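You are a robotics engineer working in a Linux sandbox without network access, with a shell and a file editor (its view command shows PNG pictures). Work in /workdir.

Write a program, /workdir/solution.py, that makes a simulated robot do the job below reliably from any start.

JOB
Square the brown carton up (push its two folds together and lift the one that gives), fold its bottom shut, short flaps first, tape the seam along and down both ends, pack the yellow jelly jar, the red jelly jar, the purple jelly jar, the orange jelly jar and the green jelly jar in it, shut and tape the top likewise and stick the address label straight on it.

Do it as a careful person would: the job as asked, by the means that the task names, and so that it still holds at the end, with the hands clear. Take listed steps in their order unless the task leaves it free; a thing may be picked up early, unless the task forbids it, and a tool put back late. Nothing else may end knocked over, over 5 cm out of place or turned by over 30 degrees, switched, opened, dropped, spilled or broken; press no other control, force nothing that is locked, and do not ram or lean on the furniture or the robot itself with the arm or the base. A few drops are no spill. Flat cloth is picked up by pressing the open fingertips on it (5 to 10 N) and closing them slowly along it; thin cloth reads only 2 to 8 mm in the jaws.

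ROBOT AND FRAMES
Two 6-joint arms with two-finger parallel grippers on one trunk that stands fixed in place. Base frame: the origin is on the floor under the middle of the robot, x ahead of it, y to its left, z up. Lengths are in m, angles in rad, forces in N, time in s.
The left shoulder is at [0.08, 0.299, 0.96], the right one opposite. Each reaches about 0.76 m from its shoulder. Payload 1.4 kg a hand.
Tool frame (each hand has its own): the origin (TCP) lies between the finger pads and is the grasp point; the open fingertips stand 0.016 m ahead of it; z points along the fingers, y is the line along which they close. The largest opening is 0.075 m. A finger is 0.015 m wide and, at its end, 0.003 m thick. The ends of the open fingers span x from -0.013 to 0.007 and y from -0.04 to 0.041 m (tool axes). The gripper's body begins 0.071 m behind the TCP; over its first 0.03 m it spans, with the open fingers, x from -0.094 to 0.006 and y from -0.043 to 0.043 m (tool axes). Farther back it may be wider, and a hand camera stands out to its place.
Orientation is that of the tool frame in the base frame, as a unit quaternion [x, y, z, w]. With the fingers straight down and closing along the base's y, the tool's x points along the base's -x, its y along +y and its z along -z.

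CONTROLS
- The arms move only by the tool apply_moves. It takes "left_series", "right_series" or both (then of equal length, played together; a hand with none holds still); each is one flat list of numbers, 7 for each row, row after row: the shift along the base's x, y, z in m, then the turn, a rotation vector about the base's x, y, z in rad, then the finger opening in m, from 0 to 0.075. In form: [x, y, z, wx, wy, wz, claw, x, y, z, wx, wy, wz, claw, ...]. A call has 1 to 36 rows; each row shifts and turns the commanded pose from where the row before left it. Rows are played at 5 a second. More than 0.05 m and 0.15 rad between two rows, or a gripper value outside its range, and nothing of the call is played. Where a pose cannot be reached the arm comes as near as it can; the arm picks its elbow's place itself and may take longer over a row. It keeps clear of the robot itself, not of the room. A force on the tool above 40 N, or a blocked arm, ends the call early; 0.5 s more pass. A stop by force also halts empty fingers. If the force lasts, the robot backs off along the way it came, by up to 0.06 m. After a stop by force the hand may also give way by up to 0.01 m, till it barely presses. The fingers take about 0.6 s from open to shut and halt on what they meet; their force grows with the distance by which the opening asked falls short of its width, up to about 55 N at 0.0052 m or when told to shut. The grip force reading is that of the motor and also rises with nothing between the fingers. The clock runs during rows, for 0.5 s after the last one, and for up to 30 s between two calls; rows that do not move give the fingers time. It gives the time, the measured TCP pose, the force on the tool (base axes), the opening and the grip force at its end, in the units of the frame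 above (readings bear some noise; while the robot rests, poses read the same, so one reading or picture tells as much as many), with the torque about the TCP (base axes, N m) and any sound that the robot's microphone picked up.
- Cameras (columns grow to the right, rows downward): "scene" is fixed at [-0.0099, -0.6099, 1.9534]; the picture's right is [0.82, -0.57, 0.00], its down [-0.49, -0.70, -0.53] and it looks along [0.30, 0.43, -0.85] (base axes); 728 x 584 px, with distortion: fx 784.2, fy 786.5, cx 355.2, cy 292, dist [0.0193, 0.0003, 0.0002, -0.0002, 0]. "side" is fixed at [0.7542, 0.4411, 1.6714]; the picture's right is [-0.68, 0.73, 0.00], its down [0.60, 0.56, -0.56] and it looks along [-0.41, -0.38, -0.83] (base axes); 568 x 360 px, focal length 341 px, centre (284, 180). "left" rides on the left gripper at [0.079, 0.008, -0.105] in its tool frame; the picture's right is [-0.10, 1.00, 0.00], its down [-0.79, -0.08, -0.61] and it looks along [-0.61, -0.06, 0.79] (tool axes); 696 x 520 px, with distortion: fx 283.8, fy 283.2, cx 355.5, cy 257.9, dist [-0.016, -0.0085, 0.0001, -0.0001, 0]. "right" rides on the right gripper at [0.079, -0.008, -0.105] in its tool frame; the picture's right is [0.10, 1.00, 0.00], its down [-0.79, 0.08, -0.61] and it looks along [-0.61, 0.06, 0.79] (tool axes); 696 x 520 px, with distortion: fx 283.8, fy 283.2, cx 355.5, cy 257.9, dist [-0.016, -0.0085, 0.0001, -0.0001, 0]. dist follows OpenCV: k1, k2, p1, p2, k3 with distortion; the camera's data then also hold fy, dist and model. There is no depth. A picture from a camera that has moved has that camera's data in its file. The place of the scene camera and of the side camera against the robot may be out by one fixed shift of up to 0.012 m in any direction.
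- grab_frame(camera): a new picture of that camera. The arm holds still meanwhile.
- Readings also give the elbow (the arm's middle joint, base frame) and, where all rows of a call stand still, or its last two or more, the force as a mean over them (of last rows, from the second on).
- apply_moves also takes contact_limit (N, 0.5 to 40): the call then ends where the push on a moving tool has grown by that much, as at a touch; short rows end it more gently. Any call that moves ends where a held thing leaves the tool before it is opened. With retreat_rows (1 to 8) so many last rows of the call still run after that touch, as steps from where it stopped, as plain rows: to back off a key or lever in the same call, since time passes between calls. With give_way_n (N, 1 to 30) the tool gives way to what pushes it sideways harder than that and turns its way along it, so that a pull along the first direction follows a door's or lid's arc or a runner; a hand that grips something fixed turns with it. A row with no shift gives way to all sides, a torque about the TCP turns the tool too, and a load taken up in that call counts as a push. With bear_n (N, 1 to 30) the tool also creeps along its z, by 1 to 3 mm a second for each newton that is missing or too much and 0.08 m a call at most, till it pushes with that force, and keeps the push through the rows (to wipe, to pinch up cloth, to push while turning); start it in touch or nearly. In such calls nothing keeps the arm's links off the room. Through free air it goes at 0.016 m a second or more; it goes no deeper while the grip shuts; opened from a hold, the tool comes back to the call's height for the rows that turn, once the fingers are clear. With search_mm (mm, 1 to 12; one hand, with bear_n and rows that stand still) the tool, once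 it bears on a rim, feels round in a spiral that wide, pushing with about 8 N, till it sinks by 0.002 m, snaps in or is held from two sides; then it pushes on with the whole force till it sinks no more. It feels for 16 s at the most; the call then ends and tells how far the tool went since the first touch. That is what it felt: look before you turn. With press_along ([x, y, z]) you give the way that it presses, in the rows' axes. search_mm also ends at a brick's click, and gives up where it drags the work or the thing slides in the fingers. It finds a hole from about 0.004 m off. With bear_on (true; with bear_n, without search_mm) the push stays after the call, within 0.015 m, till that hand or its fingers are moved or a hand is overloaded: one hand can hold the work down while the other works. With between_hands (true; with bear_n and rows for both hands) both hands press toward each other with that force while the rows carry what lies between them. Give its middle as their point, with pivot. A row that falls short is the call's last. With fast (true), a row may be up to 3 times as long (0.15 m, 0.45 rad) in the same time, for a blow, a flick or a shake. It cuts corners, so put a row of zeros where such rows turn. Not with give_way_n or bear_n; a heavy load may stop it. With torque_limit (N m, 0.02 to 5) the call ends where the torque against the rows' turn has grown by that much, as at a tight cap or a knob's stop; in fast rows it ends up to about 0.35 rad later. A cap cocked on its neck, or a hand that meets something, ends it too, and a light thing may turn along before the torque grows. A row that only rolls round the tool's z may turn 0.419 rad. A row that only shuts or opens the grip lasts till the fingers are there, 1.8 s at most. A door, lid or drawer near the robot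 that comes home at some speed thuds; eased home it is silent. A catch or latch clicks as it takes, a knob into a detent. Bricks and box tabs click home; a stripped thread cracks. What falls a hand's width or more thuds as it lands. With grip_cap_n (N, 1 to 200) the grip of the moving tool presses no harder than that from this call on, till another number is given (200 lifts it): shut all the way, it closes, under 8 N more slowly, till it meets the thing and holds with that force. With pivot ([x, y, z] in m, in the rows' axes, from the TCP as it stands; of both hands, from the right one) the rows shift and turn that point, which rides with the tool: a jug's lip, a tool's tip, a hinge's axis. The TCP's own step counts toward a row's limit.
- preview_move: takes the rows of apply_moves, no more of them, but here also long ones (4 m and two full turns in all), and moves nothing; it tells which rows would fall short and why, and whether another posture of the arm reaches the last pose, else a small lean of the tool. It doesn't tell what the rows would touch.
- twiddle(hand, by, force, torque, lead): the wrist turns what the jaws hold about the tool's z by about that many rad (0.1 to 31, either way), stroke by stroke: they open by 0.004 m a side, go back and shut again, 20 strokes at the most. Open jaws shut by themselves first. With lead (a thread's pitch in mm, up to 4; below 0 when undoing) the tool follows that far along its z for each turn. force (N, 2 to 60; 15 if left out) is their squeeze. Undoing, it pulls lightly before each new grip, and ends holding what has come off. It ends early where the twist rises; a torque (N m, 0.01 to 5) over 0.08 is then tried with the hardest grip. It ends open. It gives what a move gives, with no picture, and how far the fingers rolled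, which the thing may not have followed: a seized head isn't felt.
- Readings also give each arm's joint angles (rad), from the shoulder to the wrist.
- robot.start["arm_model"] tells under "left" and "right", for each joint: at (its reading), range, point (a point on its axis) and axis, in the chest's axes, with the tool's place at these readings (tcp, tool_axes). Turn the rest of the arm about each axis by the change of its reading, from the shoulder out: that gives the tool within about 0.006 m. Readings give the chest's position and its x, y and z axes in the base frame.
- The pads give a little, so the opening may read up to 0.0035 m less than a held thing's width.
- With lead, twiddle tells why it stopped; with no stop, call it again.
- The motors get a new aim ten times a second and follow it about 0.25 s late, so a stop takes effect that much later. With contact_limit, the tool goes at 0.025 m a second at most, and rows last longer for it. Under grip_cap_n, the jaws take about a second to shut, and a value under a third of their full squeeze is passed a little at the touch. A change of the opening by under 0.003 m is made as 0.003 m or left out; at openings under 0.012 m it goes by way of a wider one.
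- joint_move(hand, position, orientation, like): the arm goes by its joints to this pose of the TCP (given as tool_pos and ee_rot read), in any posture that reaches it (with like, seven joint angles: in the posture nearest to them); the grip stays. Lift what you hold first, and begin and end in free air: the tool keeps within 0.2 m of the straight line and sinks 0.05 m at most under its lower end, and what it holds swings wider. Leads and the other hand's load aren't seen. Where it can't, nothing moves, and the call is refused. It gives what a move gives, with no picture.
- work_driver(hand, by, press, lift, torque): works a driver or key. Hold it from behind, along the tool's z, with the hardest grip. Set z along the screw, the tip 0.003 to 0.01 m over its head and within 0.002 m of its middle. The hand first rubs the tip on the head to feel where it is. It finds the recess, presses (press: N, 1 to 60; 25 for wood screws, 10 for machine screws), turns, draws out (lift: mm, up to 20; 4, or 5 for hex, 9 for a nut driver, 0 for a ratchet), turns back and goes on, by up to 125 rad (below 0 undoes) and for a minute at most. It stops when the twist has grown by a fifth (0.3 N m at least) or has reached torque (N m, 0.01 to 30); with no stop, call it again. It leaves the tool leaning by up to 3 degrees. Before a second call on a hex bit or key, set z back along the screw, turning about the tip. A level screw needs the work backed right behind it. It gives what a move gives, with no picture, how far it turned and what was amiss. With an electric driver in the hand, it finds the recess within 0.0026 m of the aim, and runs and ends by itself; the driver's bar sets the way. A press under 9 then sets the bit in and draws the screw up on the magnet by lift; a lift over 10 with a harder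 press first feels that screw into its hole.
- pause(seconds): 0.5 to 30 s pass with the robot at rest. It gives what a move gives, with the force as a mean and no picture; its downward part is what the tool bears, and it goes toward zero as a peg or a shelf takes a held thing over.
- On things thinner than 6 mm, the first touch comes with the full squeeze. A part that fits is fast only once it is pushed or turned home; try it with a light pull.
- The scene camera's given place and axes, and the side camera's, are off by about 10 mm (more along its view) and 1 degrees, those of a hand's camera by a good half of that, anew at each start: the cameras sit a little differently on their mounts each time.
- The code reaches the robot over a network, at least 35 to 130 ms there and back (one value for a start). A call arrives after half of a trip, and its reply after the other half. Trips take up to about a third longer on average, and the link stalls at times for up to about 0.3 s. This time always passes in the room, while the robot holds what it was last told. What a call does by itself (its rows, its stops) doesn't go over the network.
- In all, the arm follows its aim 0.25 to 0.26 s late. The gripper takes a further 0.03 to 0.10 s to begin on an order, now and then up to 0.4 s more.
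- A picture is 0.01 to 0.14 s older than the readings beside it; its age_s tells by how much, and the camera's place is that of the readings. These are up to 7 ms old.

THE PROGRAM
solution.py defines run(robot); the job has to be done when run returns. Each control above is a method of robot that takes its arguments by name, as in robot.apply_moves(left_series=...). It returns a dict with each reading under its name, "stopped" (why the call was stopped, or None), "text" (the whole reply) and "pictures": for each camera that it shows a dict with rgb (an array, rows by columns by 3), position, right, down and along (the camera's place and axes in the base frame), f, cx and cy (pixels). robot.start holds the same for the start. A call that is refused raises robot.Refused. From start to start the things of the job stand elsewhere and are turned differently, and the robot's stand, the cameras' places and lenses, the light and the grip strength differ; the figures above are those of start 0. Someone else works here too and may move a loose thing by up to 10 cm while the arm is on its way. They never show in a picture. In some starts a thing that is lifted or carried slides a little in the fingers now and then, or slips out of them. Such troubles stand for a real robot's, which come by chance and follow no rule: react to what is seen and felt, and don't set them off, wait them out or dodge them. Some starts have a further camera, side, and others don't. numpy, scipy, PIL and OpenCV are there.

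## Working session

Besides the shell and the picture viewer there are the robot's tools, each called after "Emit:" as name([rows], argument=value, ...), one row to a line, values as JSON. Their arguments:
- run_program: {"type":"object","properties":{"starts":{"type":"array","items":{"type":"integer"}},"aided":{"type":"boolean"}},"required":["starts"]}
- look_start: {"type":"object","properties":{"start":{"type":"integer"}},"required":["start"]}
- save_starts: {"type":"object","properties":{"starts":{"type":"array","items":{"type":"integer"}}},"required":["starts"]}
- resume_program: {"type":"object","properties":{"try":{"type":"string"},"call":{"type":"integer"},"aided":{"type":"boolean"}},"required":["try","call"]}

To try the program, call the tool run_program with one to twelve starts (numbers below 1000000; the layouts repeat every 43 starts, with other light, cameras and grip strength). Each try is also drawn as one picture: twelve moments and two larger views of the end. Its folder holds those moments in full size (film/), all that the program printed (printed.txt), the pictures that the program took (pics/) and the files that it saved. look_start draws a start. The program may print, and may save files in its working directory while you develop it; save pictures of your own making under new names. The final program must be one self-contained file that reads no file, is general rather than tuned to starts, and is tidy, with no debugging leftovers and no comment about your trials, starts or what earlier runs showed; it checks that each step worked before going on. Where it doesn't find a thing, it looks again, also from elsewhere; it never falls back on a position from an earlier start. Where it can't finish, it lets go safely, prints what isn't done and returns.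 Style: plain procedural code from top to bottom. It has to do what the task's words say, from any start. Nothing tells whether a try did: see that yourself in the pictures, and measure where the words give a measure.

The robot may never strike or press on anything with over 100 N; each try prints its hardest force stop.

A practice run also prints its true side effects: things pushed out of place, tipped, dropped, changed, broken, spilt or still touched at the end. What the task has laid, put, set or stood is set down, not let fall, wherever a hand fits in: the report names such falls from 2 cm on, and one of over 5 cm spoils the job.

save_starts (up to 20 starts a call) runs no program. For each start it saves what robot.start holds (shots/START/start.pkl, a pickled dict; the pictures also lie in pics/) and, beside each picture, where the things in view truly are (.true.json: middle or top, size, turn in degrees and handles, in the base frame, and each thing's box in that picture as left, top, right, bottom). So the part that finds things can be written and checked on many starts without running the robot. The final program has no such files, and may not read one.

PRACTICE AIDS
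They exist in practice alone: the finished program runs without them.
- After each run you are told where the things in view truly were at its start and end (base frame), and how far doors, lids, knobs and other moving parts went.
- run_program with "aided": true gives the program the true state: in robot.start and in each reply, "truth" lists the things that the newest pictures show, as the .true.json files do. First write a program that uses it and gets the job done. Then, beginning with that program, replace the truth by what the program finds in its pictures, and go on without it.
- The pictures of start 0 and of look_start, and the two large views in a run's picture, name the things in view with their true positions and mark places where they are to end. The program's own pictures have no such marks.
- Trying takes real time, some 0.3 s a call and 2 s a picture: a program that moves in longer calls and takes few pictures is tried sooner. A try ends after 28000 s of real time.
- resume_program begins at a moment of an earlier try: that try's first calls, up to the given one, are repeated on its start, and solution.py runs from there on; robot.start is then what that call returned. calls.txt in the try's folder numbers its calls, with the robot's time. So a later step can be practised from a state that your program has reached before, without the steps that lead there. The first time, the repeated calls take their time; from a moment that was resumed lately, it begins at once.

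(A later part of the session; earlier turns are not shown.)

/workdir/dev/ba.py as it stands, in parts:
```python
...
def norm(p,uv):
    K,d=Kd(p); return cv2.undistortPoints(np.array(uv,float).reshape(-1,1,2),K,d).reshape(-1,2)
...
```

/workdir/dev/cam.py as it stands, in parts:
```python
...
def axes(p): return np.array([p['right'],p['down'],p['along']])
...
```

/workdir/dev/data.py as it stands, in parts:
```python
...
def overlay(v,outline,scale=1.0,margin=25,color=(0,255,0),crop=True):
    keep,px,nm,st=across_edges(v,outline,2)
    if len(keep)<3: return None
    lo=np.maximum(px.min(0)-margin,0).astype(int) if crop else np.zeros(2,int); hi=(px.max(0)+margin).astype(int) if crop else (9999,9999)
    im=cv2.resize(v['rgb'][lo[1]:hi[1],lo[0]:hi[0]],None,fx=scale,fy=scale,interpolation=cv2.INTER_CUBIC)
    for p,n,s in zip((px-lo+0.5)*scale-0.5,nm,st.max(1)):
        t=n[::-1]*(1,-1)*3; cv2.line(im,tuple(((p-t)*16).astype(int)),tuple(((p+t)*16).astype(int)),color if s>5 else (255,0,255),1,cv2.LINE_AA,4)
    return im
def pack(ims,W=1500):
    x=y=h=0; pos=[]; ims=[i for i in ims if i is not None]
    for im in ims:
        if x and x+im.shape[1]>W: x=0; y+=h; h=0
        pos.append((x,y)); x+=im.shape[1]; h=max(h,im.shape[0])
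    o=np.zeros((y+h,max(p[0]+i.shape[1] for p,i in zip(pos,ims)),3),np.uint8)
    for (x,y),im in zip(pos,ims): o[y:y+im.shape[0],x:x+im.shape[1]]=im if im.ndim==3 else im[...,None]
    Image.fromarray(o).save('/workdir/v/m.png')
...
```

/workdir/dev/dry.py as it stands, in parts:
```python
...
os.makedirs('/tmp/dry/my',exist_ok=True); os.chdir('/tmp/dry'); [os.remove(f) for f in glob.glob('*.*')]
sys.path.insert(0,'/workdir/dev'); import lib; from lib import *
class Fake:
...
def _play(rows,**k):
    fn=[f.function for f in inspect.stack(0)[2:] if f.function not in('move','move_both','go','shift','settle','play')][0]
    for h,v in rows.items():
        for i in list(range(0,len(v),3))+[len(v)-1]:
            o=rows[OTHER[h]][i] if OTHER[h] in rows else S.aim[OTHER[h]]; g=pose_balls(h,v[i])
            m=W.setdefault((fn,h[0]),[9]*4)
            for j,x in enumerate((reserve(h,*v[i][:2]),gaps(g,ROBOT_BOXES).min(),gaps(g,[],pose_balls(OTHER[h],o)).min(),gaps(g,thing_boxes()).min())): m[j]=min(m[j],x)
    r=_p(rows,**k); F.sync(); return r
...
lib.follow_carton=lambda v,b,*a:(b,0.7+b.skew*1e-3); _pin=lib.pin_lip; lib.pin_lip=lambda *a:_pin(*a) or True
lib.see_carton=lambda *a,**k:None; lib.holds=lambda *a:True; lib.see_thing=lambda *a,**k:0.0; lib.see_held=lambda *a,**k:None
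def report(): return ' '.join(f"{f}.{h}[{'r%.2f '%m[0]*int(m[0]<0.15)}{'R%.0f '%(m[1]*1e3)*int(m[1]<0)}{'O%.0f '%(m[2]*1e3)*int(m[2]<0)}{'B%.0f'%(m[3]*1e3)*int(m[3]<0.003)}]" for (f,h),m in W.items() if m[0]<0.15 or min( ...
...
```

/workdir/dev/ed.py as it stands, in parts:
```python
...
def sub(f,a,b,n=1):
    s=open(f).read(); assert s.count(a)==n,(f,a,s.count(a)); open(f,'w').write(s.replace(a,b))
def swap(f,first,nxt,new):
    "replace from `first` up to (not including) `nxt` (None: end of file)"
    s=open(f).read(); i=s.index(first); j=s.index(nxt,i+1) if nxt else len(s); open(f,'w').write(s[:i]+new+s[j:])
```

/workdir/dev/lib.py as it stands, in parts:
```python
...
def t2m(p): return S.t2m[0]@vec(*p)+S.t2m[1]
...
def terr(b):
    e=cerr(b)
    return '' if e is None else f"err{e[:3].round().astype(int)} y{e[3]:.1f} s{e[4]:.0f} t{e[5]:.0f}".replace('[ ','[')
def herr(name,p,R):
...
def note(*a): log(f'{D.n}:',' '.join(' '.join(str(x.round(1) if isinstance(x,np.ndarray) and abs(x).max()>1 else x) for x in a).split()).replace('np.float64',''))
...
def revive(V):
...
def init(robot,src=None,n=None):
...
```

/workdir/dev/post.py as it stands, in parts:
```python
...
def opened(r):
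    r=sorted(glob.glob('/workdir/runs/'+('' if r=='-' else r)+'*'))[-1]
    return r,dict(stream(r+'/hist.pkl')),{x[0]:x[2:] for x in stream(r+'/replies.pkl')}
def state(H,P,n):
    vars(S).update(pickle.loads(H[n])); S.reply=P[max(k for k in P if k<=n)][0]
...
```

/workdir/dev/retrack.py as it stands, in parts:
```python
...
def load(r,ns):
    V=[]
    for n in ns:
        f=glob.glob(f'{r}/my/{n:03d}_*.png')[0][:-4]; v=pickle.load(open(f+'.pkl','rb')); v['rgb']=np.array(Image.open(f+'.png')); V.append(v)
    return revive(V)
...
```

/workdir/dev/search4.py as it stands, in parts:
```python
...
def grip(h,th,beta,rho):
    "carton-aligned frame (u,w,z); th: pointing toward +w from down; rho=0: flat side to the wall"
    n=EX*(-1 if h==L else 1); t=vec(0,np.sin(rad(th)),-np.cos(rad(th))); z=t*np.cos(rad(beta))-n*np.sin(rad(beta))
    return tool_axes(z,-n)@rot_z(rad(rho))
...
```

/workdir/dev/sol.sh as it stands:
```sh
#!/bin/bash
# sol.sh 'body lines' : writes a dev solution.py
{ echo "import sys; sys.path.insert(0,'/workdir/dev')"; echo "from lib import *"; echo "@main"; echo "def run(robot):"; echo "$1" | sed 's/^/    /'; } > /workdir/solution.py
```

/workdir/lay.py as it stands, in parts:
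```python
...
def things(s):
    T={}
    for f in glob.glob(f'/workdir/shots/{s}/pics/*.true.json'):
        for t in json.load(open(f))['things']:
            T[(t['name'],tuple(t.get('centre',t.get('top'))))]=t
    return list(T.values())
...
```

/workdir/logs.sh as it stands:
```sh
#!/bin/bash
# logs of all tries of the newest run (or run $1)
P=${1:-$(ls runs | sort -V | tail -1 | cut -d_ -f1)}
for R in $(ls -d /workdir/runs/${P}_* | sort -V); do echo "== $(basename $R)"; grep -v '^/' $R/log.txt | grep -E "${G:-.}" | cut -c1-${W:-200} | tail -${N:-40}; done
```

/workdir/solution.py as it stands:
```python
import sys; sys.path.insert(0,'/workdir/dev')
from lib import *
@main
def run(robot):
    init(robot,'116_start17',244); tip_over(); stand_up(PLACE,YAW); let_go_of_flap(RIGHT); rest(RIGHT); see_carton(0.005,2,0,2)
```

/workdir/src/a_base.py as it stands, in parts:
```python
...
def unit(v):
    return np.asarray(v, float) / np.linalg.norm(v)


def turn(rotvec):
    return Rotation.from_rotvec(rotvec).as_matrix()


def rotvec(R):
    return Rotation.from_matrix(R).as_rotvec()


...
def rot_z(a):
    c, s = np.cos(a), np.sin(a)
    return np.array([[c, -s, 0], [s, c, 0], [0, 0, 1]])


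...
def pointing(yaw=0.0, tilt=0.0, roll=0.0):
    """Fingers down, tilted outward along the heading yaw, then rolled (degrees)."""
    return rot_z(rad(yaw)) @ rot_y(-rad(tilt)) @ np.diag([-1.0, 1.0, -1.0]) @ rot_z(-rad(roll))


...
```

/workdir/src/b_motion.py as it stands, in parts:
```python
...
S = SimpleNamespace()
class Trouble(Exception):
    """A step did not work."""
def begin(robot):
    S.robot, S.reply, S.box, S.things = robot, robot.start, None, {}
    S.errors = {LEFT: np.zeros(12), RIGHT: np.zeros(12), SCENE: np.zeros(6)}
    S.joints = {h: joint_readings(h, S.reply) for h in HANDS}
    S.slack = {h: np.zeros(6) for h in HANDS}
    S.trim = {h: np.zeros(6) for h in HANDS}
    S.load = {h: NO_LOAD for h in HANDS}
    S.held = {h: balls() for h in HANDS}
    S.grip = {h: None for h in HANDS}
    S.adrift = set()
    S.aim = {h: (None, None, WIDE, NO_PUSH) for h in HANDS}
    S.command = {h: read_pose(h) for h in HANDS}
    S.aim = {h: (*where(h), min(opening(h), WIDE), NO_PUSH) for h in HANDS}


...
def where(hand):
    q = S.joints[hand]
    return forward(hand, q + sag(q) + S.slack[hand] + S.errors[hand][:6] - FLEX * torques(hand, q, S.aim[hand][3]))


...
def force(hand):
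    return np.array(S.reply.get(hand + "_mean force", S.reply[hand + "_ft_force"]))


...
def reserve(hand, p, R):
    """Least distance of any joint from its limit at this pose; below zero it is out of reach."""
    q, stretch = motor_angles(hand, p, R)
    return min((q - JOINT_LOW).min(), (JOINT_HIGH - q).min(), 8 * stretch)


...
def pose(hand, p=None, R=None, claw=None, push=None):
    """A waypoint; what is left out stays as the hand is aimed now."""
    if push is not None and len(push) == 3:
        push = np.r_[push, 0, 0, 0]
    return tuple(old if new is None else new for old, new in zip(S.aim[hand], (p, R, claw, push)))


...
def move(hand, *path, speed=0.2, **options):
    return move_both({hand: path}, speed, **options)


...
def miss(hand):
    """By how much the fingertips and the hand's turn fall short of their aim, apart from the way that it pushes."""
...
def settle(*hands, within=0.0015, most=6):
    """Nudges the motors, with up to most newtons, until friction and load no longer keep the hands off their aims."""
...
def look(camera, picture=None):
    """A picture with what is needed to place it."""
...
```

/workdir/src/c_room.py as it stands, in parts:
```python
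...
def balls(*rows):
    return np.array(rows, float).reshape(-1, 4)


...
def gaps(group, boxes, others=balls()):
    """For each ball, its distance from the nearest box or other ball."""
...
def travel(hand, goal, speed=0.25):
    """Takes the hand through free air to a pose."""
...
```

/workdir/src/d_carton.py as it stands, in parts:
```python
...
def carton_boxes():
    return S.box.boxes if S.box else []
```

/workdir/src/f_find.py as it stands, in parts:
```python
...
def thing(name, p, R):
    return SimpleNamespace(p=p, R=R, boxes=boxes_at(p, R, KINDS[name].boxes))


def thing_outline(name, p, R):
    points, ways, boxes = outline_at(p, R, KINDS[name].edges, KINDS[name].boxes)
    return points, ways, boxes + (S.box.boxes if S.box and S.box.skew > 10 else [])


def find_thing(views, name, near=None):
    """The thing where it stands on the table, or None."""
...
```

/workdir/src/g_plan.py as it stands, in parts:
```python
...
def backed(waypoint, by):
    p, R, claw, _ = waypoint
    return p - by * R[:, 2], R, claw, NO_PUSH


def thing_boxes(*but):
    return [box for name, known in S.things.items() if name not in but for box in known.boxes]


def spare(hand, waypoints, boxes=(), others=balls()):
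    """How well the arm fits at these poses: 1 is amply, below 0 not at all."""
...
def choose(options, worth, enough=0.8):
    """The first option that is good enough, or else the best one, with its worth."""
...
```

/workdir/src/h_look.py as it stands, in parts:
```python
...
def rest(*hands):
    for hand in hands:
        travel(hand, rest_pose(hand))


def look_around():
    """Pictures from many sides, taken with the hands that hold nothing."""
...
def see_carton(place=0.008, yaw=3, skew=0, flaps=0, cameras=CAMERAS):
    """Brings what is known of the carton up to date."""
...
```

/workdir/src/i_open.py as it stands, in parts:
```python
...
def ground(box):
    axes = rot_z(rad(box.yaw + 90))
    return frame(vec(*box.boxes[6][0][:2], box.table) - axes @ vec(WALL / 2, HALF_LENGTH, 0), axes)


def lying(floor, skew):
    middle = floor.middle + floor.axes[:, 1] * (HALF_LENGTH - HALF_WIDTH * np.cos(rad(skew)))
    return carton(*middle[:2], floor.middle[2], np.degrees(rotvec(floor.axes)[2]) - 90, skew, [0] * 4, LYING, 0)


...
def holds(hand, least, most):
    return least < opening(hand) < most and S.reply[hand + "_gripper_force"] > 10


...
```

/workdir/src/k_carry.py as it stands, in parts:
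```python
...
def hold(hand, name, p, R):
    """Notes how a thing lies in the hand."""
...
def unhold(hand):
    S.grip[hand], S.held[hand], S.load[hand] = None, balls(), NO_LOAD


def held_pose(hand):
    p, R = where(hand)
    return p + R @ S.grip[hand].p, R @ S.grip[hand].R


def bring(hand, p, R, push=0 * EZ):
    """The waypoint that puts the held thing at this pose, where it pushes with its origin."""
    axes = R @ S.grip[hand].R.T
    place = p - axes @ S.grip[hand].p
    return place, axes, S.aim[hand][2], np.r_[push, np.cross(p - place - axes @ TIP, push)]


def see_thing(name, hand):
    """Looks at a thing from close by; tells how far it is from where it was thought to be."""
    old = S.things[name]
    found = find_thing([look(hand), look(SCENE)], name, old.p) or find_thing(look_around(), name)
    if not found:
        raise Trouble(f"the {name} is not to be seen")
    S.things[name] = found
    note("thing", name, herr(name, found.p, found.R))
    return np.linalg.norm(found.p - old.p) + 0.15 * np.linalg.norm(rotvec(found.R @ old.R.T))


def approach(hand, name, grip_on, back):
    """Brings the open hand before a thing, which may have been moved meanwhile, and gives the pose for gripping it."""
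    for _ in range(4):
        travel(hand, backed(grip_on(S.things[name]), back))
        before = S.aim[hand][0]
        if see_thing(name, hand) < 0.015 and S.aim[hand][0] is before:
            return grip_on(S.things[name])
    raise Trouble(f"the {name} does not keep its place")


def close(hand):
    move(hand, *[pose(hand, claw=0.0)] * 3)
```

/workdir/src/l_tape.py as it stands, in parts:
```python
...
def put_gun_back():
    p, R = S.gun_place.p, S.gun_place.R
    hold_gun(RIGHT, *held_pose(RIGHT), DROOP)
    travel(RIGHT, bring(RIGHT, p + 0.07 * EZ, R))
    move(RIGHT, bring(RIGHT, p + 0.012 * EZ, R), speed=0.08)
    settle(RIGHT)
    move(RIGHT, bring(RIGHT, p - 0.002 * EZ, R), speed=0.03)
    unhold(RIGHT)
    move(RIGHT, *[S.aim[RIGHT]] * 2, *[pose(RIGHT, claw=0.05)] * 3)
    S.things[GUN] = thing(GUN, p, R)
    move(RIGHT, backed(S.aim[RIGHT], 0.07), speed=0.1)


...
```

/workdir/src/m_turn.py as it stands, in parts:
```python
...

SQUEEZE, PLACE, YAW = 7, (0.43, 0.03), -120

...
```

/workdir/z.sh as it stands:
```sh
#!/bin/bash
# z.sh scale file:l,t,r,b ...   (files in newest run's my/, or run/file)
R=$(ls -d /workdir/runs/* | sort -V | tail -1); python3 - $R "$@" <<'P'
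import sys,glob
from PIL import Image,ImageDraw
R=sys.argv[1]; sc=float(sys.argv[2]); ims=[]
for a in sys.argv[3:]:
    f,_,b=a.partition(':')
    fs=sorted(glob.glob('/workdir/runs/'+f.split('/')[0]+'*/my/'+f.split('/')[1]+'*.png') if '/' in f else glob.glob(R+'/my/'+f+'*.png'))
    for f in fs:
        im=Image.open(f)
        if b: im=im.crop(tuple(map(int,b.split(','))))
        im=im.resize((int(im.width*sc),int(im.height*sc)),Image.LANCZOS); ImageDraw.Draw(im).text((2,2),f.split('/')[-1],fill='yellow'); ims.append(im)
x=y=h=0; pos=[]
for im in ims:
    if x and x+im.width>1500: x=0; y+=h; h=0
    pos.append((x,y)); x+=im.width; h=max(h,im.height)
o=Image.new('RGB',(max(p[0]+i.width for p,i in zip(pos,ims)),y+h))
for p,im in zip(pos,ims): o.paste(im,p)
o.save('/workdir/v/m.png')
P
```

```bash
cd /workdir && python3 - <<'E'
import sys; sys.path.insert(0,'dev')
from ed import *
sub('src/g_plan.py','''def thing_boxes(''','''def within_reach(hand, waypoint):
    """The waypoint with the fingers leant outward as far as the arm needs it."""
    p, R, *rest = waypoint
    axis = unit(np.cross(p - ARM_BASE[hand], EZ))
    R, _ = choose((turn(rad(a) * axis) @ R for a in range(0, 60, 2)), lambda axes: reserve(hand, p, axes), 0.08)
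    return p, R, *rest


def thing_boxes(''')
swap('src/k_carry.py','def see_thing(',None,'''def see_thing(name, hand):
    """Looks at a thing from close by; tells if it is where it was thought to be."""
    old = S.things[name]
    near = find_thing([look(hand), look(SCENE)], name, old.p)
    S.things[name] = found = near or find_thing(look_around(), name) or old
    if found is old:
        raise Trouble(f"the {name} is not to be seen")
    note("thing", name, herr(name, found.p, found.R))
    return near and np.linalg.norm(found.p - old.p) + 0.15 * np.linalg.norm(rotvec(found.R @ old.R.T)) < 0.015


def approach(hand, name, grip_on, back):
    """Brings the open hand before a thing, which may have been moved meanwhile, and gives the pose for gripping it."""
    for _ in range(4):
        travel(hand, within_reach(hand, backed(grip_on(S.things[name]), back)))
        if see_thing(name, hand):
            return grip_on(S.things[name])
    raise Trouble(f"the {name} does not keep its place")


def close(hand):
    move(hand, *[pose(hand, claw=0.0)] * 3)


def set_down(hand, p, R, claw):
    """Lowers the held thing till it stands, and opens the hand."""
    move(hand, bring(hand, p + 0.012 * EZ, R), speed=0.08)
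    settle(hand, within=0.002, most=4)
    move(hand, bring(hand, p - 0.002 * EZ, R), speed=0.03)
    note("down", miss(hand)[:3] * 1000, force(hand), herr(S.grip[hand].name, *held_pose(hand)))
    S.things[S.grip[hand].name] = thing(S.grip[hand].name, p, R)
    unhold(hand)
    move(hand, *[S.aim[hand]] * 2, *[pose(hand, claw=claw)] * 3)
''')
swap('src/l_tape.py','    move(RIGHT, bring(RIGHT, p + 0.012 * EZ, R), speed=0.08)','    move(RIGHT, backed(S.aim[RIGHT], 0.07)','''    set_down(RIGHT, p, R, 0.05)
''')
E
cat > src/n_jars.py <<'E'


# ---------------------------------------------------------------- the jars

# For each hand, the places in the carton that it can fill: u, w, and the hand's heading and tilt there.
SLOTS = {LEFT: [(-0.075, -0.014, 0, -12), (0.075, -0.014, 180, -12), (0.0, -0.016, 0, -6)],
         RIGHT: [(0.039, 0.042, -100, -12), (-0.039, 0.042, -90, -12), (0.0, -0.042, 75, -12)]}
PACKING_TILT, FLOOR = -12, 2 * CARD


def jar_grip(p, heading, tilt, claw=0.07):
    """From above the fingers hold the lid; from the side they reach farther round the jar."""
    R, height, short = pointing(heading, tilt), np.interp(tilt, (20, 60), (0.057, 0.043)), np.interp(tilt, (15, 45), (0.008, 0))
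    return p + height * EZ - short * R[:, 2] + 0.003 * R[:, 0], R, claw, NO_PUSH


def jar_heading(hand, name, p, tilt):
    """The hand's heading for a jar that stands at p, and how well it fits."""
    outward = np.degrees(np.arctan2(*(p - ARM_BASE[hand])[1::-1]))
    boxes = thing_boxes(name) + carton_boxes()

    def worth(heading):
        goal = jar_grip(p, heading, tilt)
        return spare(hand, [goal, within_reach(hand, backed(goal, 0.06))], boxes) if reserve(hand, *goal[:2]) > 0 else -20

    return choose([outward + a * s for a in (0, 20, 40, 60, 75, 90, 100, 108) for s in (1, -1)], worth, 0.7)


def holds_jar(hand):
    return holds(hand, 0.04, 0.053)


def take_jar(hand, name, tilt):
    def grip_on(jar):
        heading, fit = jar_heading(hand, name, jar.p, tilt)
        if fit < 0.1:
            raise Trouble(f"the {name} jar cannot be gripped")
        return jar_grip(jar.p, heading, tilt)

    goal = approach(hand, name, grip_on, 0.07)
    move(hand, within_reach(hand, backed(goal, 0.03)), speed=0.1)
    settle(hand, within=0.003)
    move(hand, goal, speed=0.06)
    settle(hand)
    close(hand)
    if not holds_jar(hand):
        raise Trouble(f"the {name} jar was missed")
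    (place, R), p, axes = where(hand), S.things[name].p, goal[1] @ pointing(0, tilt).T
    hold(hand, name, p + axes[:, 1] * (axes[:, 1] @ (place - p)), axes)
    move(hand, within_reach(hand, bring(hand, held_pose(hand)[0] + 0.03 * EZ, axes)), speed=0.08)


def carry_jar(hand, p, R):
    travel(hand, within_reach(hand, bring(hand, p, R)))
    if not holds_jar(hand):
        raise Trouble("a jar slipped out of the hand")


def hands_for(name):
    return sorted(HANDS, key=lambda hand: -SIDE[hand] * S.things[name].p[1])


def in_the_way(p):
    """Whether a jar there hinders opening the carton or turning it over."""
    swept = [box for skew in (2, OVERBEND) for box in lying(ground(S.box), skew).boxes] if S.box.skew < 10 else []
    return (p[0] < 0.63 and -0.22 < p[1] < 0.26) or gaps(balls((*p + 0.03 * EZ, JAR_RADIUS)), swept)[0] < 0.03


def park_jar(name):
    """Stands the jar where it is out of the way and can be gripped for packing."""
    p, boxes = S.things[name].p, thing_boxes(name) + carton_boxes()

    def room(spot):
        return gaps(balls((*spot + 0.03 * EZ, JAR_RADIUS)), boxes)[0]

    for hand in hands_for(name):
        tilt, fit = choose(range(0, 80, 8), lambda t: jar_heading(hand, name, p, t)[1], 0.7)
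        spots = [vec(x, y * SIDE[hand], S.table) for x in (0.37, 0.395, 0.42, 0.445) for y in np.arange(0.24, 0.57, 0.02)]
        spots = sorted((s for s in spots if room(s) > 0.015 and not in_the_way(s)), key=lambda s: 0.1 * np.linalg.norm(s - p) - min(room(s), 0.05))
        spot, room_there = choose(spots * int(fit > 0.3), lambda s: min(jar_heading(hand, name, s, t)[1] for t in (tilt, PACKING_TILT)), 0.7)
        if room_there > 0.3:
            break
    else:
        raise Trouble(f"the {name} jar cannot be moved")
    note("park", name, hand, tilt, spot)
    take_jar(hand, name, tilt)
    R = rot_z(rad(jar_heading(hand, name, spot, tilt)[0]))
    carry_jar(hand, spot + 0.08 * EZ, R)
    set_down(hand, spot, R, 0.07)
    move(hand, within_reach(hand, backed(S.aim[hand], 0.07)), speed=0.1)
    rest(hand)


def packing_hand(name):
    """The hand that can grip the jar for packing and has a slot left, or None."""
    for hand in hands_for(name):
        if len(S.packed[hand]) < 3 and jar_heading(hand, name, S.things[name].p, PACKING_TILT)[1] > 0.5:
            return hand
    return None


def clear_the_way():
    for name in sorted(JARS, key=lambda n: S.things[n].p[0]):
        if in_the_way(S.things[name].p) or not packing_hand(name):
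            park_jar(name)


def pack_jar(name):
    """Lowers the jar into the carton, over the middle at first and then into its slot."""
    def over_slot(height, inward):
        place = vec(u, w, height - WALL - CARD) - inward * unit((u, 2 * w, 0))
        return S.box.middle + S.box.axes @ place, S.box.axes @ rot_z(rad(heading))

    if not packing_hand(name):
        park_jar(name)
    hand = packing_hand(name)
    u, w, heading, tilt = SLOTS[hand][len(S.packed[hand])]
    take_jar(hand, name, tilt)
    carry_jar(hand, *over_slot(0.2, 0.02))
    see_carton(0.005, 2)
    way = [within_reach(hand, bring(hand, *over_slot(*step))) for step in ((0.2, 0.02), (0.15, 0.02), (0.11, 0.015), (0.085, 0.005), (0.05, 0.002))]
    for stretch in (way[:2], way[2:4], way[4:]):
        move(hand, *stretch, speed=0.08)
        settle(hand, within=0.003, most=3)
        note("in", miss(hand)[:3] * 1000, herr(name, *held_pose(hand)), terr(S.box))
        if not holds_jar(hand) or np.linalg.norm(miss(hand)[:3]) > 0.012:
            raise Trouble(f"the {name} jar does not go in")
    set_down(hand, *over_slot(FLOOR, 0), 0.056)
    S.packed[hand].append(name)
    del S.things[name]
    move(hand, *[(p, R, 0.056, NO_PUSH) for p, R, _, _ in way[::-1][:-1]], speed=0.12)
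    rest(hand)
E
python3 - <<'E'
import sys; sys.path.insert(0,'/workdir/dev')
from ed import *
sub('src/b_motion.py',"    S.adrift = set()\n","    S.adrift, S.packed = set(), {h: [] for h in HANDS}\n")
sub('dev/dry.py',"lib.see_thing=lambda *a,**k:0.0","lib.see_thing=lambda *a,**k:True")
sub('dev/dry.py',"gaps(g,thing_boxes()).min())): m[j]","gaps(g,thing_boxes()+(carton_boxes() if os.environ.get('CB') else [])).min())): m[j]")
sub('src/m_turn.py',"(0.43, 0.03), -120","(0.41, 0.02), -120")
E
dev/sol.sh "init(robot,'117_start17',262); stand_up(PLACE,YAW); let_go_of_flap(RIGHT); expect(flaps=[0]*4,skew=90); rest(RIGHT)
for n in JARS: pack_jar(n)"; CB=1 python3 dev/dry.py; grep park /tmp/dry/log.txt
```

```text
end 262 159
travel.r[r0.09 ] stand_up.r[B-10] ease.r[B-6] travel.l[r0.08 ] close.l[B-15] pack_jar.l[r0.08 B1] set_down.l[B-15] take_jar.r[r0.11 ] close.r[r0.12 B-15] pack_jar.r[r0.09 B2] set_down.r[B-15]
```

Emit:
resume_program(try="runs/117_start17", call=262, aided=true)

```text
start 17: the program ran to its end; ended at 670 s after 100 calls; force stops 0; side effects: none; picture: runs/118_start17/film.png
truly, at the start (base frame, m): brown carton middle [0.445, 0.085, 0.742], turned -90.0 degrees; jelly jar middle [0.331, 0.439, 0.772], turned 65.0 degrees; brown carton inside top [0.4, 0.085, 0.818], turned -90.0 degrees; jelly jar middle [0.409, 0.342, 0.772], turned -115.0 degrees; jelly jar middle [0.426, 0.441, 0.772], turned -154.0 degrees; jelly jar middle [0.51, -0.43, 0.772], turned -110.0 degrees; jelly jar middle [0.369, -0.496, 0.772], turned 27.0 degrees; address label middle [0.54, 0.305, 0.815], turned -90.0 degrees; red tape gun middle [0.489, -0.303, 0.769], turned 5.0 degrees; parcel twine middle [0.61, -0.49, 0.778], turned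 -90.0 degrees; brown carton right bottom flap middle [0.36, -0.1, 0.744], turned to -0.0 degrees (shut 90.0, open 0.0); gift tag box middle [0.57, 0.535, 0.755], turned -82.0 degrees; brown carton right wall middle [0.445, -0.1, 0.744], turned to 2.0 degrees (shut 90.0, open 0.0); brown carton back bottom flap middle [0.356, -0.065, 0.751], turned to 0.0 degrees (shut 90.0, open 0.0); brown carton back wall middle [0.445, -0.065, 0.751], turned to 178.0 degrees (shut 90.0, open 0.0); label feeder middle [0.566, 0.305, 0.777], turned -90.0 degrees
truly, at the end (base frame, m): brown carton middle [0.468, -0.028, 0.792], turned -122.0 degrees; jelly jar middle [0.433, 0.084, 0.78], turned -84.0 degrees; brown carton inside top [0.403, 0.013, 0.748], turned -122.0 degrees; jelly jar middle [0.352, -0.046, 0.78], turned -64.0 degrees; jelly jar middle [0.39, 0.021, 0.776], turned 62.0 degrees; jelly jar middle [0.518, -0.433, 0.773], turned -115.0 degrees; jelly jar middle [0.369, -0.496, 0.772], turned 27.0 degrees; address label middle [0.654, 0.156, 0.747], turned 18.0 degrees; red tape gun middle [0.485, -0.302, 0.769], turned 6.0 degrees; parcel twine middle [0.61, -0.49, 0.778], turned -90.0 degrees; brown carton back top flap middle [0.337, 0.052, 0.881], turned to 0.4 degrees (shut 90.0, open 0.0); brown carton left top flap middle [0.462, 0.107, 0.877], turned to -0.5 degrees (shut 90.0, open 0.0); brown carton back wall middle [0.336, 0.052, 0.792], turned to 91.1 degrees (shut 90.0, open 0.0); brown carton left wall middle [0.462, 0.106, 0.792], turned to 88.9 degrees (shut 90.0, open 0.0); brown carton right wall middle [0.342, -0.083, 0.792], turned to 88.9 degrees (shut 90.0, open 0.0); brown carton left bottom flap middle [0.442, 0.074, 0.746], turned to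 89.9 degrees (shut 90.0, open 0.0)
truly, parts that move: brown carton right bottom flap turns from 90 (shut) to 0 (open) degrees: -0 at the start, -0 to 90 on the way, 89.9 at the end; brown carton right wall turns from 90 (shut) to 0 (open) degrees: 2 at the start, 2 to 89 on the way, 88.9 at the end; brown carton back bottom flap turns from 90 (shut) to 0 (open) degrees: 0 at the start, 0 to 90.3 on the way, 90.2 at the end; brown carton back wall turns from 90 (shut) to 0 (open) degrees: 178 at the start, 91 to 178 on the way, 91.1 at the end; brown carton front bottom flap turns from 90 (shut) to 0 (open) degrees: 90.3 at the start, 90.2 to 90.3 on the way, 90.2 at the end; brown carton left bottom flap turns from 90 (shut) to 0 (open) degrees: 90 at the start, 89.9 to 90 on the way, 89.9 at the end; brown carton left wall turns from 90 (shut) to 0 (open) degrees: 89 at the start, 88.9 to 89 on the way, 88.9 at the end; brown carton front top flap turns from 90 (shut) to 0 (open) degrees: 0.5 at the start, -21.9 to 0.5 on the way, -4.4 at the end
```

```bash
cd /workdir && N=60 W=170 ./logs.sh
```

```text
== 118_start17
265: see 0.71 (0.383,-0.004) t1 y-89 s91 [-2 1 0 -1] | err[3 2 -1] y0.8 s-0 t180 fb90 rb90 rw89
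268: flap 0.0026 56.7
278: see 0.56 (0.414,0.025) t0 y-121 s90 [-2 5 1 -1] | err[-2 1 -1] y0.5 s-1 t90 fb90 rb90 rw89
285: yellow 0.67 0.8
285: thing yellow [-1 2 2]
294: see 0.59 (0.411,0.025) t0 y-120 s90 [0 0 0 0] | err[1 -1 3] y0.5 s-1 t90 bb90 fb90 ft-4 lb90
295: in [-0.2 -1.3 -0.5] [1 0 -1] err[1 -1 3] y0.5 s-1 t90
298: in [0.2 0.2 1.8] [2 -1 0] err[1 -1 3] y0.5 s-1 t90
300: in [-1.2 -0.3 -1. ] [2 -1 -1] err[1 -1 3] y0.5 s-1 t90
302: down [-1.7 0.7 -1. ] [-0.7 -0.4 0.7] [4 -1 0]
308: red 0.67 0.79
308: thing red [-1 1 2]
317: see 0.59 (0.409,0.026) t0 y-120 s90 [0 0 0 0] | err[1 -3 3] y0.3 s-1 t90 bb90 ft-4 rb90 rw89
318: in [-1.7 -1.7 -0.5] [-1 1 1] err[1 -3 3] y0.3 s-1 t90
319: in [-2.3 -1.4 -0.6] [0 3 1] err[1 -3 3] y0.3 s-1 t90
320: in [-2. -0.4 -0.7] [-1 3 1] err[1 -3 3] y0.3 s-1 t90
323: down [-1. 0.8 -2.5] [-0.3 0.9 -0.4] [-1 3 1]
329: purple 0.69 0.75
329: thing purple [-1 1 2]
338: see 0.50 (0.409,0.025) t0 y-120 s90 [0 0 0 0] | err[1 -2 3] y0.2 s-1 t90 fb90 ft-4 rw89
339: in [ 0.791 -0.521 -0.125] [1 -1 0] err[1 -2 3] y0.2 s-1 t90
342: in [1.2 0.4 1.7] [3 -1 1] err[1 -2 3] y0.2 s-1 t90
345: in [ 1. -0.1 1.7] [3 -2 1] err[1 -2 3] y0.2 s-1 t90
347: down [-0.448 0.587 0.22 ] [ 0.1 0.7 -1.7] [2 -2 0]
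353: orange 0.6 0.82
353: thing orange [-10 -5 1]
FAIL Trouble('the orange jar was missed') take_jar:47 < pack_jar:118 < run:6 < run:122
end 362 670
```

```bash
cd /workdir && python3 - <<'E'
import pickle
f=open('runs/118_start17/replies.pkl','rb'); last={}
try:
    while 1:
        n,c,r,w=pickle.load(f)
        for t in r.get('truth',[]):
            v=t['centre'] if t['name']=='address label' else round(t['now']/3)*3 if t['name']=='brown carton front top flap' else None
            if v is not None and last.get(t['name'])!=v: print(n,w,t['name'][:14],v,end='; '); last[t['name']]=v
except EOFError: pass
E
./z.sh 0.8 '352' '353:330,250,728,584' '337' 
```

```text
263 travel address label [0.54, 0.305, 0.815]; 263 travel brown carton f 0; 267 stand_up brown carton f -21; 269 stand_up brown carton f -3; 275 stand_up brown carton f 0; 280 let_go_of_fl brown carton f -3; 335 travel address label [0.654, 0.156, 0.747]; 
```

View /workdir/v/m.png

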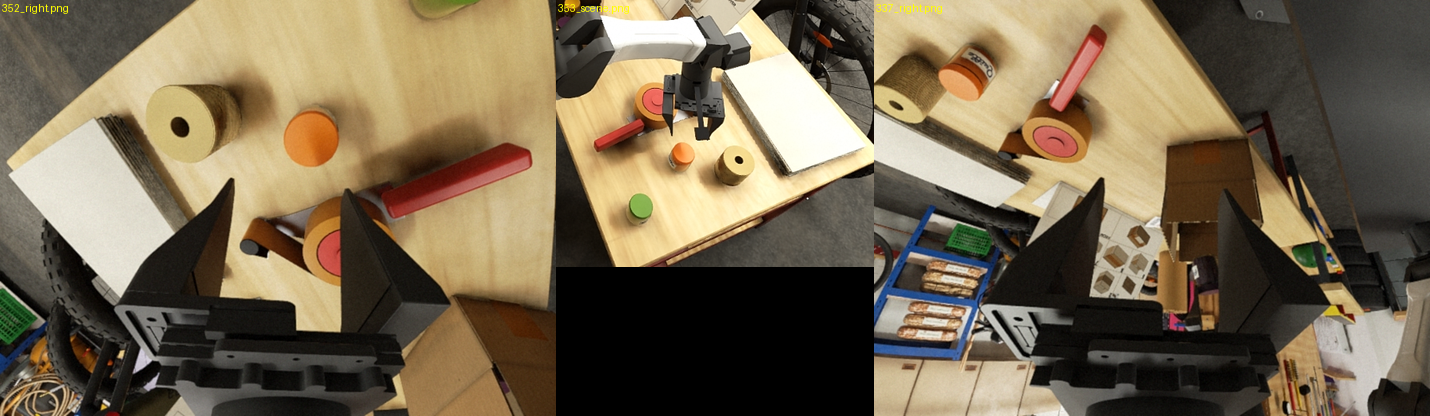

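```bash
cd /workdir && cat dev/retrack.py | head -30; cat > dev/t.py <<'E'
import sys; sys.path.insert(0,'/workdir/dev')
from retrack import *
class F: start=pickle.load(open('/workdir/shots/17/start.pkl','rb'))
os.chdir('/tmp/dry'); init(F,'118_start17',354); S.box=None
V=[]
for f in ('352_right','353_scene'):
    v=pickle.load(open(f'/workdir/runs/118_start17/my/{f}.pkl','rb')); v['rgb']=np.array(Image.open(f'/workdir/runs/118_start17/my/{f}.png')); V+=revive([v])
tp=t2m((0.51,-0.43,0.74)); print('truth',tp,'found',S.things['orange'].p, 'table',S.table)
ims=[]
for vs in (V,V[:1],V[1:]):
    t=find_thing(vs,'orange',tp); print((t.p-tp)*1000)
for p in (S.things['orange'].p,tp):
    ims+=[overlay(v,thing_outline('orange',p,np.eye(3)),3,12) for v in V]
pack(ims)
E
python3 dev/t.py
```

```text
"retrack.py RUN call flapspread : repeat a carton fit offline"
import sys; sys.path.insert(0,'/workdir/dev')
from post import *
import lib
def views_of(r,n):
    files,box,spread,b,tr,t2m=pickle.load(open(f'{r}/my/{n:03d}_track.pkl','rb')); V=[]
    for f in files:
        f=r+'/my/'+os.path.basename(f); v=pickle.load(open(f+'.pkl','rb')); v['rgb']=np.array(Image.open(f+'.png')); V.append(v)
    return revive(V),box,spread,b,tr
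def draw(V,outs,name='/workdir/v/m.png',scale=0.7):
    ims=[]
    for v in V:
        im=v['rgb'].copy()
        for o,c in zip(outs,((0,255,0),(255,0,255))):
            k,px,_,_=across_edges(v,o,2)
            for p in px: cv2.circle(im,tuple(int(x) for x in p),2,c,-1)
        ims.append(cv2.resize(im[:520],None,fx=scale,fy=scale))
    Image.fromarray(np.hstack(ims)).save(name)
def load(r,ns):
    V=[]
    for n in ns:
        f=glob.glob(f'{r}/my/{n:03d}_*.png')[0][:-4]; v=pickle.load(open(f+'.pkl','rb')); v['rgb']=np.array(Image.open(f+'.png')); V.append(v)
    return revive(V)
def zoom(v,outs,at,half=60,k=5):
    c=project(v,at)[0].astype(int); l,t=np.maximum(c-half,0); im=cv2.resize(v['rgb'][t:t+2*half,l:l+2*half],None,fx=k,fy=k,interpolation=cv2.INTER_CUBIC)
    for o,col in zip(outs,((0,255,0),(255,0,255),(0,255,255))):
        for p in across_edges(v,o,2)[1]: cv2.circle(im,tuple(int(x) for x in (p-(l,t)+0.5)*k),2,col,-1)
    return im
if __name__=='__main__':
    r,H,P=opened(sys.argv[1]); n=int(sys.argv[2]); state(H,P,n); V,box,spread,b,tr=views_of(r,n); S.reply['truth']=tr
truth [ 0.533 -0.413  0.731] found [ 0.524 -0.418  0.732] table 0.732551894860209
[-9.846 -5.325  0.815]
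[-10.21   -5.42    0.772]
[-5.917 -4.999  1.172]Traceback (most recent call last):
  File "/workdir/dev/t.py", line 13, in <module>
    ims+=[overlay(v,thing_outline('orange',p,np.eye(3)),3,12) for v in V]
          ^^^^^^^
NameError: name 'overlay' is not defined
```

```bash
cd /workdir && cat dev/post.py | head -20; python3 dev/post.py 118_start17 353 362; python3 dev/post.py 118_start17 288 291;
```

```text
"post.py RUN(e.g. 105_start17 or - for newest) from to : tips in the carton's frame (mm), miss from aim, forces, truth per call"
import sys; sys.path.insert(0,'/workdir/dev')
from lib import *
def stream(f):
    f=open(f,'rb')
    try:
        while 1: yield pickle.load(f)
    except EOFError: pass
def opened(r):
    r=sorted(glob.glob('/workdir/runs/'+('' if r=='-' else r)+'*'))[-1]
    return r,dict(stream(r+'/hist.pkl')),{x[0]:x[2:] for x in stream(r+'/replies.pkl')}
def state(H,P,n):
    vars(S).update(pickle.loads(H[n])); S.reply=P[max(k for k in P if k<=n)][0]
if __name__=='__main__':
    r,H,P=opened(sys.argv[1]); last={}
    for n in range(int(sys.argv[2]),int(sys.argv[3])+1):
        if n not in P or n not in H: continue
        state(H,P,n); o=f"{n} {P[n][1] if len(P[n])>1 else ''} "; b=ground(S.box) if S.box.stance[2,2]<.5 and not os.environ.get('B') else S.box
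        for h in HANDS:
            p,R=where(h); t=tip_in(b,h); a=(S.aim[h][0]+S.aim[h][1]@TIP-b.middle)@b.axes
354 take_jar L[-154 -231 149] e[1 3 -1] r1 F[0 1 1] o75 R[322 323 -20] e[-3 2 6] r1 F[-2 5 1] o70 | err[1 -2 3] y0.2 s-1 t90 lb90
355 settle R[325 321 -28] e[1 0 -2] r0 F[0 -1 0] o70 | err[1 -2 3] y0.2 s-1 t90 lb90
356 take_jar R[331 325 -43] e[0 4 12] r1 F[2 -6 3] o70 | err[1 -2 3] y0.2 s-1 t90 lb90
357 settle R[332 331 -45] e[1 10 10] r2 F[0 -1 5] o70 | err[1 -2 3] y0.2 s-1 t90 lb90
358 settle R[333 333 -46] e[2 12 9] r3 F[0 1 6] o70 | err[1 -2 3] y0.2 s-1 t90 lb90
359 settle R[334 332 -47] e[3 12 8] r3 F[-1 3 8] o70 | err[1 -2 3] y0.2 s-1 t90 lb90
360 settle R[333 330 -46] e[2 9 9] r2 F[1 1 8] o70 | err[1 -2 3] y0.2 s-1 t90 lb90
361 settle R[333 329 -46] e[2 9 9] r2 F[0 1 8] o70 | err[1 -2 3] y0.2 s-1 t90 lb90
362 close R[333 291 -82] e[3 -29 -27] r8 F[-1 3 4] o0 | err[1 -2 3] y0.2 s-1 t90 lb90 rw89
288 settle L[-319 -294 -55] e[0 1 0] r0 F[0 -1 1] o70 R[322 45 152] e[-2 3 2] r1 F[-1 0 1] o75 | err[-1 2 3] y-0.5 s-1 t90 ft-4 rb90 rw89
289 close | err[-1 2 3] y-0.5 s-1 t90 ft-4 rb90 rw89
290 take_jar L[-318 -295 -30] e[1 -1 -6] r0 F[0 -1 -2] o49 | err[-1 2 3] y-0.5 s-1 t90 ft-4 rb90 rw89
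291 travel L[-61 -7 146] e[-1 -2 0] r1 F[0 2 0] o49 | err[-1 2 3] y-0.5 s-1 t90 bb90 fb90 ft-4 lb90
```

```bash
cd /workdir && sed -i 's/from retrack import \*/from retrack import *; from data import overlay,pack/' dev/t.py && cat >> dev/t.py <<'E'
print(V[0]['place'],V[0]['joints'],np.degrees(S.errors[RIGHT][:6]),S.errors[RIGHT][6:9]*1000,np.degrees(S.errors[RIGHT][9:]), S.t2m, np.degrees(rotvec(S.t2m[0])))
print({n:t.p for n,t in S.things.items()}, t2m((0.369,-0.496,0.74)))
init(F,'118_start17',351); print(S.things['orange'].p)
E
python3 dev/t.py
```

```text
truth [ 0.533 -0.413  0.731] found [ 0.524 -0.418  0.732] table 0.732551894860209
[-9.846 -5.325  0.815]
[-10.21   -5.42    0.772]
[-5.917 -4.999  1.172]
[ 0.51  -0.456  0.989] [-0.089  1.031  0.735  1.443 -0.23  -1.054] [ 1.34   0.069 -0.088 -5.491  1.832 -3.996] [ 1.799 -3.264  0.458] [ 0.204 -0.347 -0.013] (array([[ 1.   , -0.031,  0.   ],
       [ 0.031,  1.   ,  0.   ],
       [ 0.   ,  0.   ,  1.   ]]), array([ 0.01 ,  0.001, -0.009])) [0.    0.    1.794]
{'address label': array([0.539, 0.323, 0.807]), 'orange': array([ 0.524, -0.418,  0.732]), 'green': array([ 0.396, -0.486,  0.731]), 'tape gun': array([ 0.648, -0.318,  0.76 ])} [ 0.395 -0.483  0.731]
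[ 0.533 -0.414  0.73 ]
```

View /workdir/v/m.png

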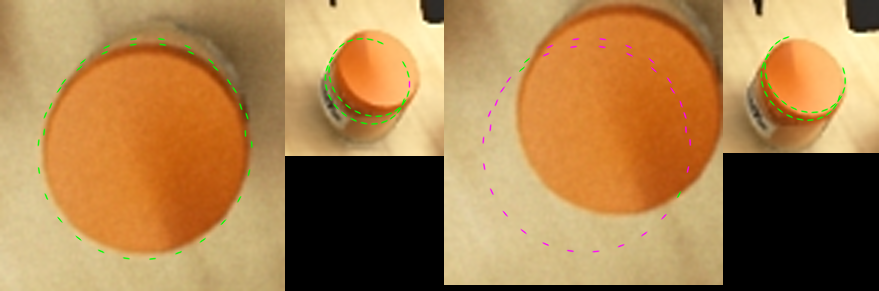

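```bash
cd /workdir && cat > dev/t.py <<'E'
import sys; sys.path.insert(0,'/workdir/dev')
from post import *
r,H,P=opened('118_start17')
for n0,h in ((283,LEFT),(306,LEFT),(327,LEFT),(351,RIGHT)):
    q=[pickle.loads(H[n])['joints'][h] for n in (n0,n0+1,n0+2)]
    v=pickle.load(open(f'{r}/my/{n0+1:03d}_{h}.pkl','rb'))
    print(n0,P[n0][1],np.degrees(q[1]-q[0]),np.degrees(q[2]-q[1]),v.get('age_s'),v['mount'][0]*1000,np.degrees(rotvec(v['mount'][1])),q[1])
state(H,P,352); print(miss(RIGHT))
print(open(r+'/calls.txt').read().split('\n')[348:353])
for f in sorted(glob.glob(r+'/my/*right.pkl')):
    v=pickle.load(open(f,'rb')); print(f[-13:],v['mount'][0]*1000,np.degrees(rotvec(v['mount'][1])),v['joints'])
E
python3 dev/t.py
```

```text
283 travel [0. 0. 0. 0. 0. 0.] [0. 0. 0. 0. 0. 0.] 0.044 [  78.571    8.464 -104.79 ] [-28.341 -31.163  91.774] [ 0.494  0.614  1.511  1.223 -0.044 -0.023]
306 travel [0. 0. 0. 0. 0. 0.] [0. 0. 0. 0. 0. 0.] 0.03 [  78.922    8.063 -105.031] [-28.494 -31.251  91.753] [ 0.333  0.621  1.497  1.162 -0.201 -0.862]
327 travel [0. 0. 0. 0. 0. 0.] [0. 0. 0. 0. 0. 0.] 0.033 [  78.703    8.705 -105.022] [-28.442 -31.272  91.66 ] [ 0.382  0.846  1.077  1.323 -0.044 -0.024]
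351 travel [0. 0. 0. 0. 0. 0.] [0. 0. 0. 0. 0. 0.] 0.031 [  79.019   -9.435 -106.65 ] [-30.247 -28.55   80.87 ] [-0.089  1.031  0.735  1.443 -0.23  -1.054]
[-0.    -0.001 -0.006 -0.01   0.003  0.003]
['349 650.5 s apply_moves', '350 654.8 s apply_moves', '351 657.9 s apply_moves', '352 658.0 s grab_frame', '353 658.5 s grab_frame']
264_right.pkl [  80.222   -8.267 -105.285] [-30.562 -27.615  81.231] [ 1.021 -0.18   2.923 -0.698 -0.283 -1.042]
277_right.pkl [  79.584   -8.094 -105.388] [-30.579 -27.619  81.165] [ 0.466  0.433  1.696  0.452  0.32  -0.37 ]
293_right.pkl [  79.307   -8.127 -105.348] [-30.522 -27.582  81.092] [-0.005 -0.33   1.991  1.271  0.238 -0.658]
316_right.pkl [  79.294   -7.618 -104.993] [-30.648 -27.497  81.195] [-0.007 -0.332  1.993  1.272  0.236 -0.66 ]
337_right.pkl [  79.054   -7.873 -105.207] [-30.654 -27.674  81.084] [-0.007 -0.332  1.995  1.274  0.236 -0.66 ]
352_right.pkl [  79.019   -9.435 -106.65 ] [-30.247 -28.55   80.87 ] [-0.089  1.031  0.735  1.443 -0.23  -1.054]
```

```bash
cd /workdir && dev/sol.sh "init(robot,'118_start17',351); tp=t2m((0.51,-0.43,0.74)); S.box=None
def chk(tag):
    v=look(RIGHT); t=find_thing([v],'orange',tp); note(tag,(t.p-tp)*1000,v['age_s'],S.joints[RIGHT],np.degrees(rotvec(v['mount'][1])),force(RIGHT),sorted(k for k in S.reply if 'right' in k) if tag=='a' else '')
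chk('a'); chk('b'); call('pause',seconds=0.5); chk('c')
shift(RIGHT,0.02*EZ,speed=0.05); chk('up')
for hd,t in ((55,5),(55,15),(0,15),(-60,10),(90,-5)):
    go(RIGHT,*within_reach(RIGHT,backed(jar_grip(tp,hd,t),0.08))); chk(f'{hd} {t}')"
```

```text
(no output)
```

Emit:
resume_program(try="runs/118_start17", call=351, aided=false)

```text
start 17: the program ran to its end; ended at 669 s after 12 calls; force stops 0; side effects: none; picture: runs/119_start17/film.png
truly, at the start (base frame, m): brown carton middle [0.445, 0.085, 0.742], turned -90.0 degrees; jelly jar middle [0.331, 0.439, 0.772], turned 65.0 degrees; brown carton inside top [0.4, 0.085, 0.818], turned -90.0 degrees; jelly jar middle [0.409, 0.342, 0.772], turned -115.0 degrees; jelly jar middle [0.426, 0.441, 0.772], turned -154.0 degrees; jelly jar middle [0.51, -0.43, 0.772], turned -110.0 degrees; jelly jar middle [0.369, -0.496, 0.772], turned 27.0 degrees; address label middle [0.54, 0.305, 0.815], turned -90.0 degrees; red tape gun middle [0.489, -0.303, 0.769], turned 5.0 degrees; parcel twine middle [0.61, -0.49, 0.778], turned -90.0 degrees; brown carton right bottom flap middle [0.36, -0.1, 0.744], turned to -0.0 degrees (shut 90.0, open 0.0); gift tag box middle [0.57, 0.535, 0.755], turned -82.0 degrees; brown carton right wall middle [0.445, -0.1, 0.744], turned to 2.0 degrees (shut 90.0, open 0.0); brown carton back bottom flap middle [0.356, -0.065, 0.751], turned to 0.0 degrees (shut 90.0, open 0.0); brown carton back wall middle [0.445, -0.065, 0.751], turned to 178.0 degrees (shut 90.0, open 0.0); label feeder middle [0.566, 0.305, 0.777], turned -90.0 degrees
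truly, at the end (base frame, m): brown carton middle [0.468, -0.028, 0.792], turned -122.0 degrees; jelly jar middle [0.433, 0.084, 0.78], turned -84.0 degrees; jelly jar middle [0.352, -0.046, 0.78], turned -64.0 degrees; jelly jar middle [0.39, 0.021, 0.776], turned 62.0 degrees; jelly jar middle [0.51, -0.43, 0.772], turned -110.0 degrees; jelly jar middle [0.369, -0.496, 0.772], turned 27.0 degrees; address label middle [0.654, 0.156, 0.747], turned 18.0 degrees; parcel twine middle [0.61, -0.49, 0.778], turned -90.0 degrees; red tape gun middle [0.485, -0.302, 0.769], turned 6.0 degrees; brown carton back top flap middle [0.337, 0.052, 0.881], turned to 0.4 degrees (shut 90.0, open 0.0); brown carton left top flap middle [0.462, 0.107, 0.877], turned to -0.5 degrees (shut 90.0, open 0.0); brown carton back wall middle [0.336, 0.052, 0.792], turned to 91.1 degrees (shut 90.0, open 0.0); brown carton left wall middle [0.462, 0.106, 0.792], turned to 88.9 degrees (shut 90.0, open 0.0); brown carton left bottom flap middle [0.442, 0.074, 0.746], turned to 89.9 degrees (shut 90.0, open 0.0); brown carton back bottom flap middle [0.369, 0.031, 0.742], turned to 90.2 degrees (shut 90.0, open 0.0); label feeder middle [0.564, 0.303, 0.777], turned -88.0 degrees
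truly, parts that move: brown carton right bottom flap turns from 90 (shut) to 0 (open) degrees: -0 at the start, -0 to 90 on the way, 89.9 at the end; brown carton right wall turns from 90 (shut) to 0 (open) degrees: 2 at the start, 2 to 89 on the way, 88.9 at the end; brown carton back bottom flap turns from 90 (shut) to 0 (open) degrees: 0 at the start, 0 to 90.2 on the way, 90.2 at the end; brown carton back wall turns from 90 (shut) to 0 (open) degrees: 178 at the start, 91 to 178 on the way, 91.1 at the end; brown carton left top flap turns from 90 (shut) to 0 (open) degrees: -0.5 at the start, -0.5 to -0.5 on the way, -0.5 at the end; brown carton right top flap turns from 90 (shut) to 0 (open) degrees: 0.6 at the start, 0.5 to 0.6 on the way, 0.5 at the end; brown carton left wall turns from 90 (shut) to 0 (open) degrees: 89 at the start, 88.9 to 89 on the way, 88.9 at the end; brown carton front top flap turns from 90 (shut) to 0 (open) degrees: 0.5 at the start, -21.9 to 0.5 on the way, -4.4 at the end
```

```bash
cd /workdir && N=60 W=400 ./logs.sh | grep -v orange
```

```text
== 119_start17
352: a [-9.4 -5. 0.7] 0.051 [-0.1 1. 0.7 1.4 -0.2 -1.1] [-30.2 -28.6 80.9] [5.8 0.3 1.2] ["right joints allow a turn about the tool's z of", 'right_ee_rot', 'right_elbow', 'right_ft_force', 'right_gripper_force', 'right_joint angles', 'right_opening', 'right_tool_pos', 'right_torque']
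353: b [ 5.4 -3.7 1.1] 0.036 [-0.1 1. 0.7 1.4 -0.2 -1.1] [-30.3 -28.4 80.9] [5.8 0.3 1.2]
355: c [ 5.4 -4. 1.1] 0.04 [-0.1 1. 0.7 1.4 -0.2 -1.1] [-30.6 -27.5 81. ] [2.8 0.1 1.2]
357: up [ 7.6 -4.7 1.1] 0.031 [-0.1 1.1 0.6 1.5 -0.2 -1.1] [-30.6 -27.6 81.1] [ 4.2 -0.6 0.1]
359: 55 5 [ 5. -4.6 1. ] 0.024 [-0.2 1. 0.8 1.4 0. -1.1] [-30.6 -27.7 81.1] [-3. 1.2 -1.6]
361: 55 15 [ 1.2 -10.7 1.2] 0.031 [-0.3 0.9 1. 1.3 0.2 -1.2] [-31. -27. 81.7] [ 6.1 -1.6 1. ]
FAIL AttributeError("'NoneType' object has no attribute 'p'") chk:7 < run:11 < run:122
end 363 669
```

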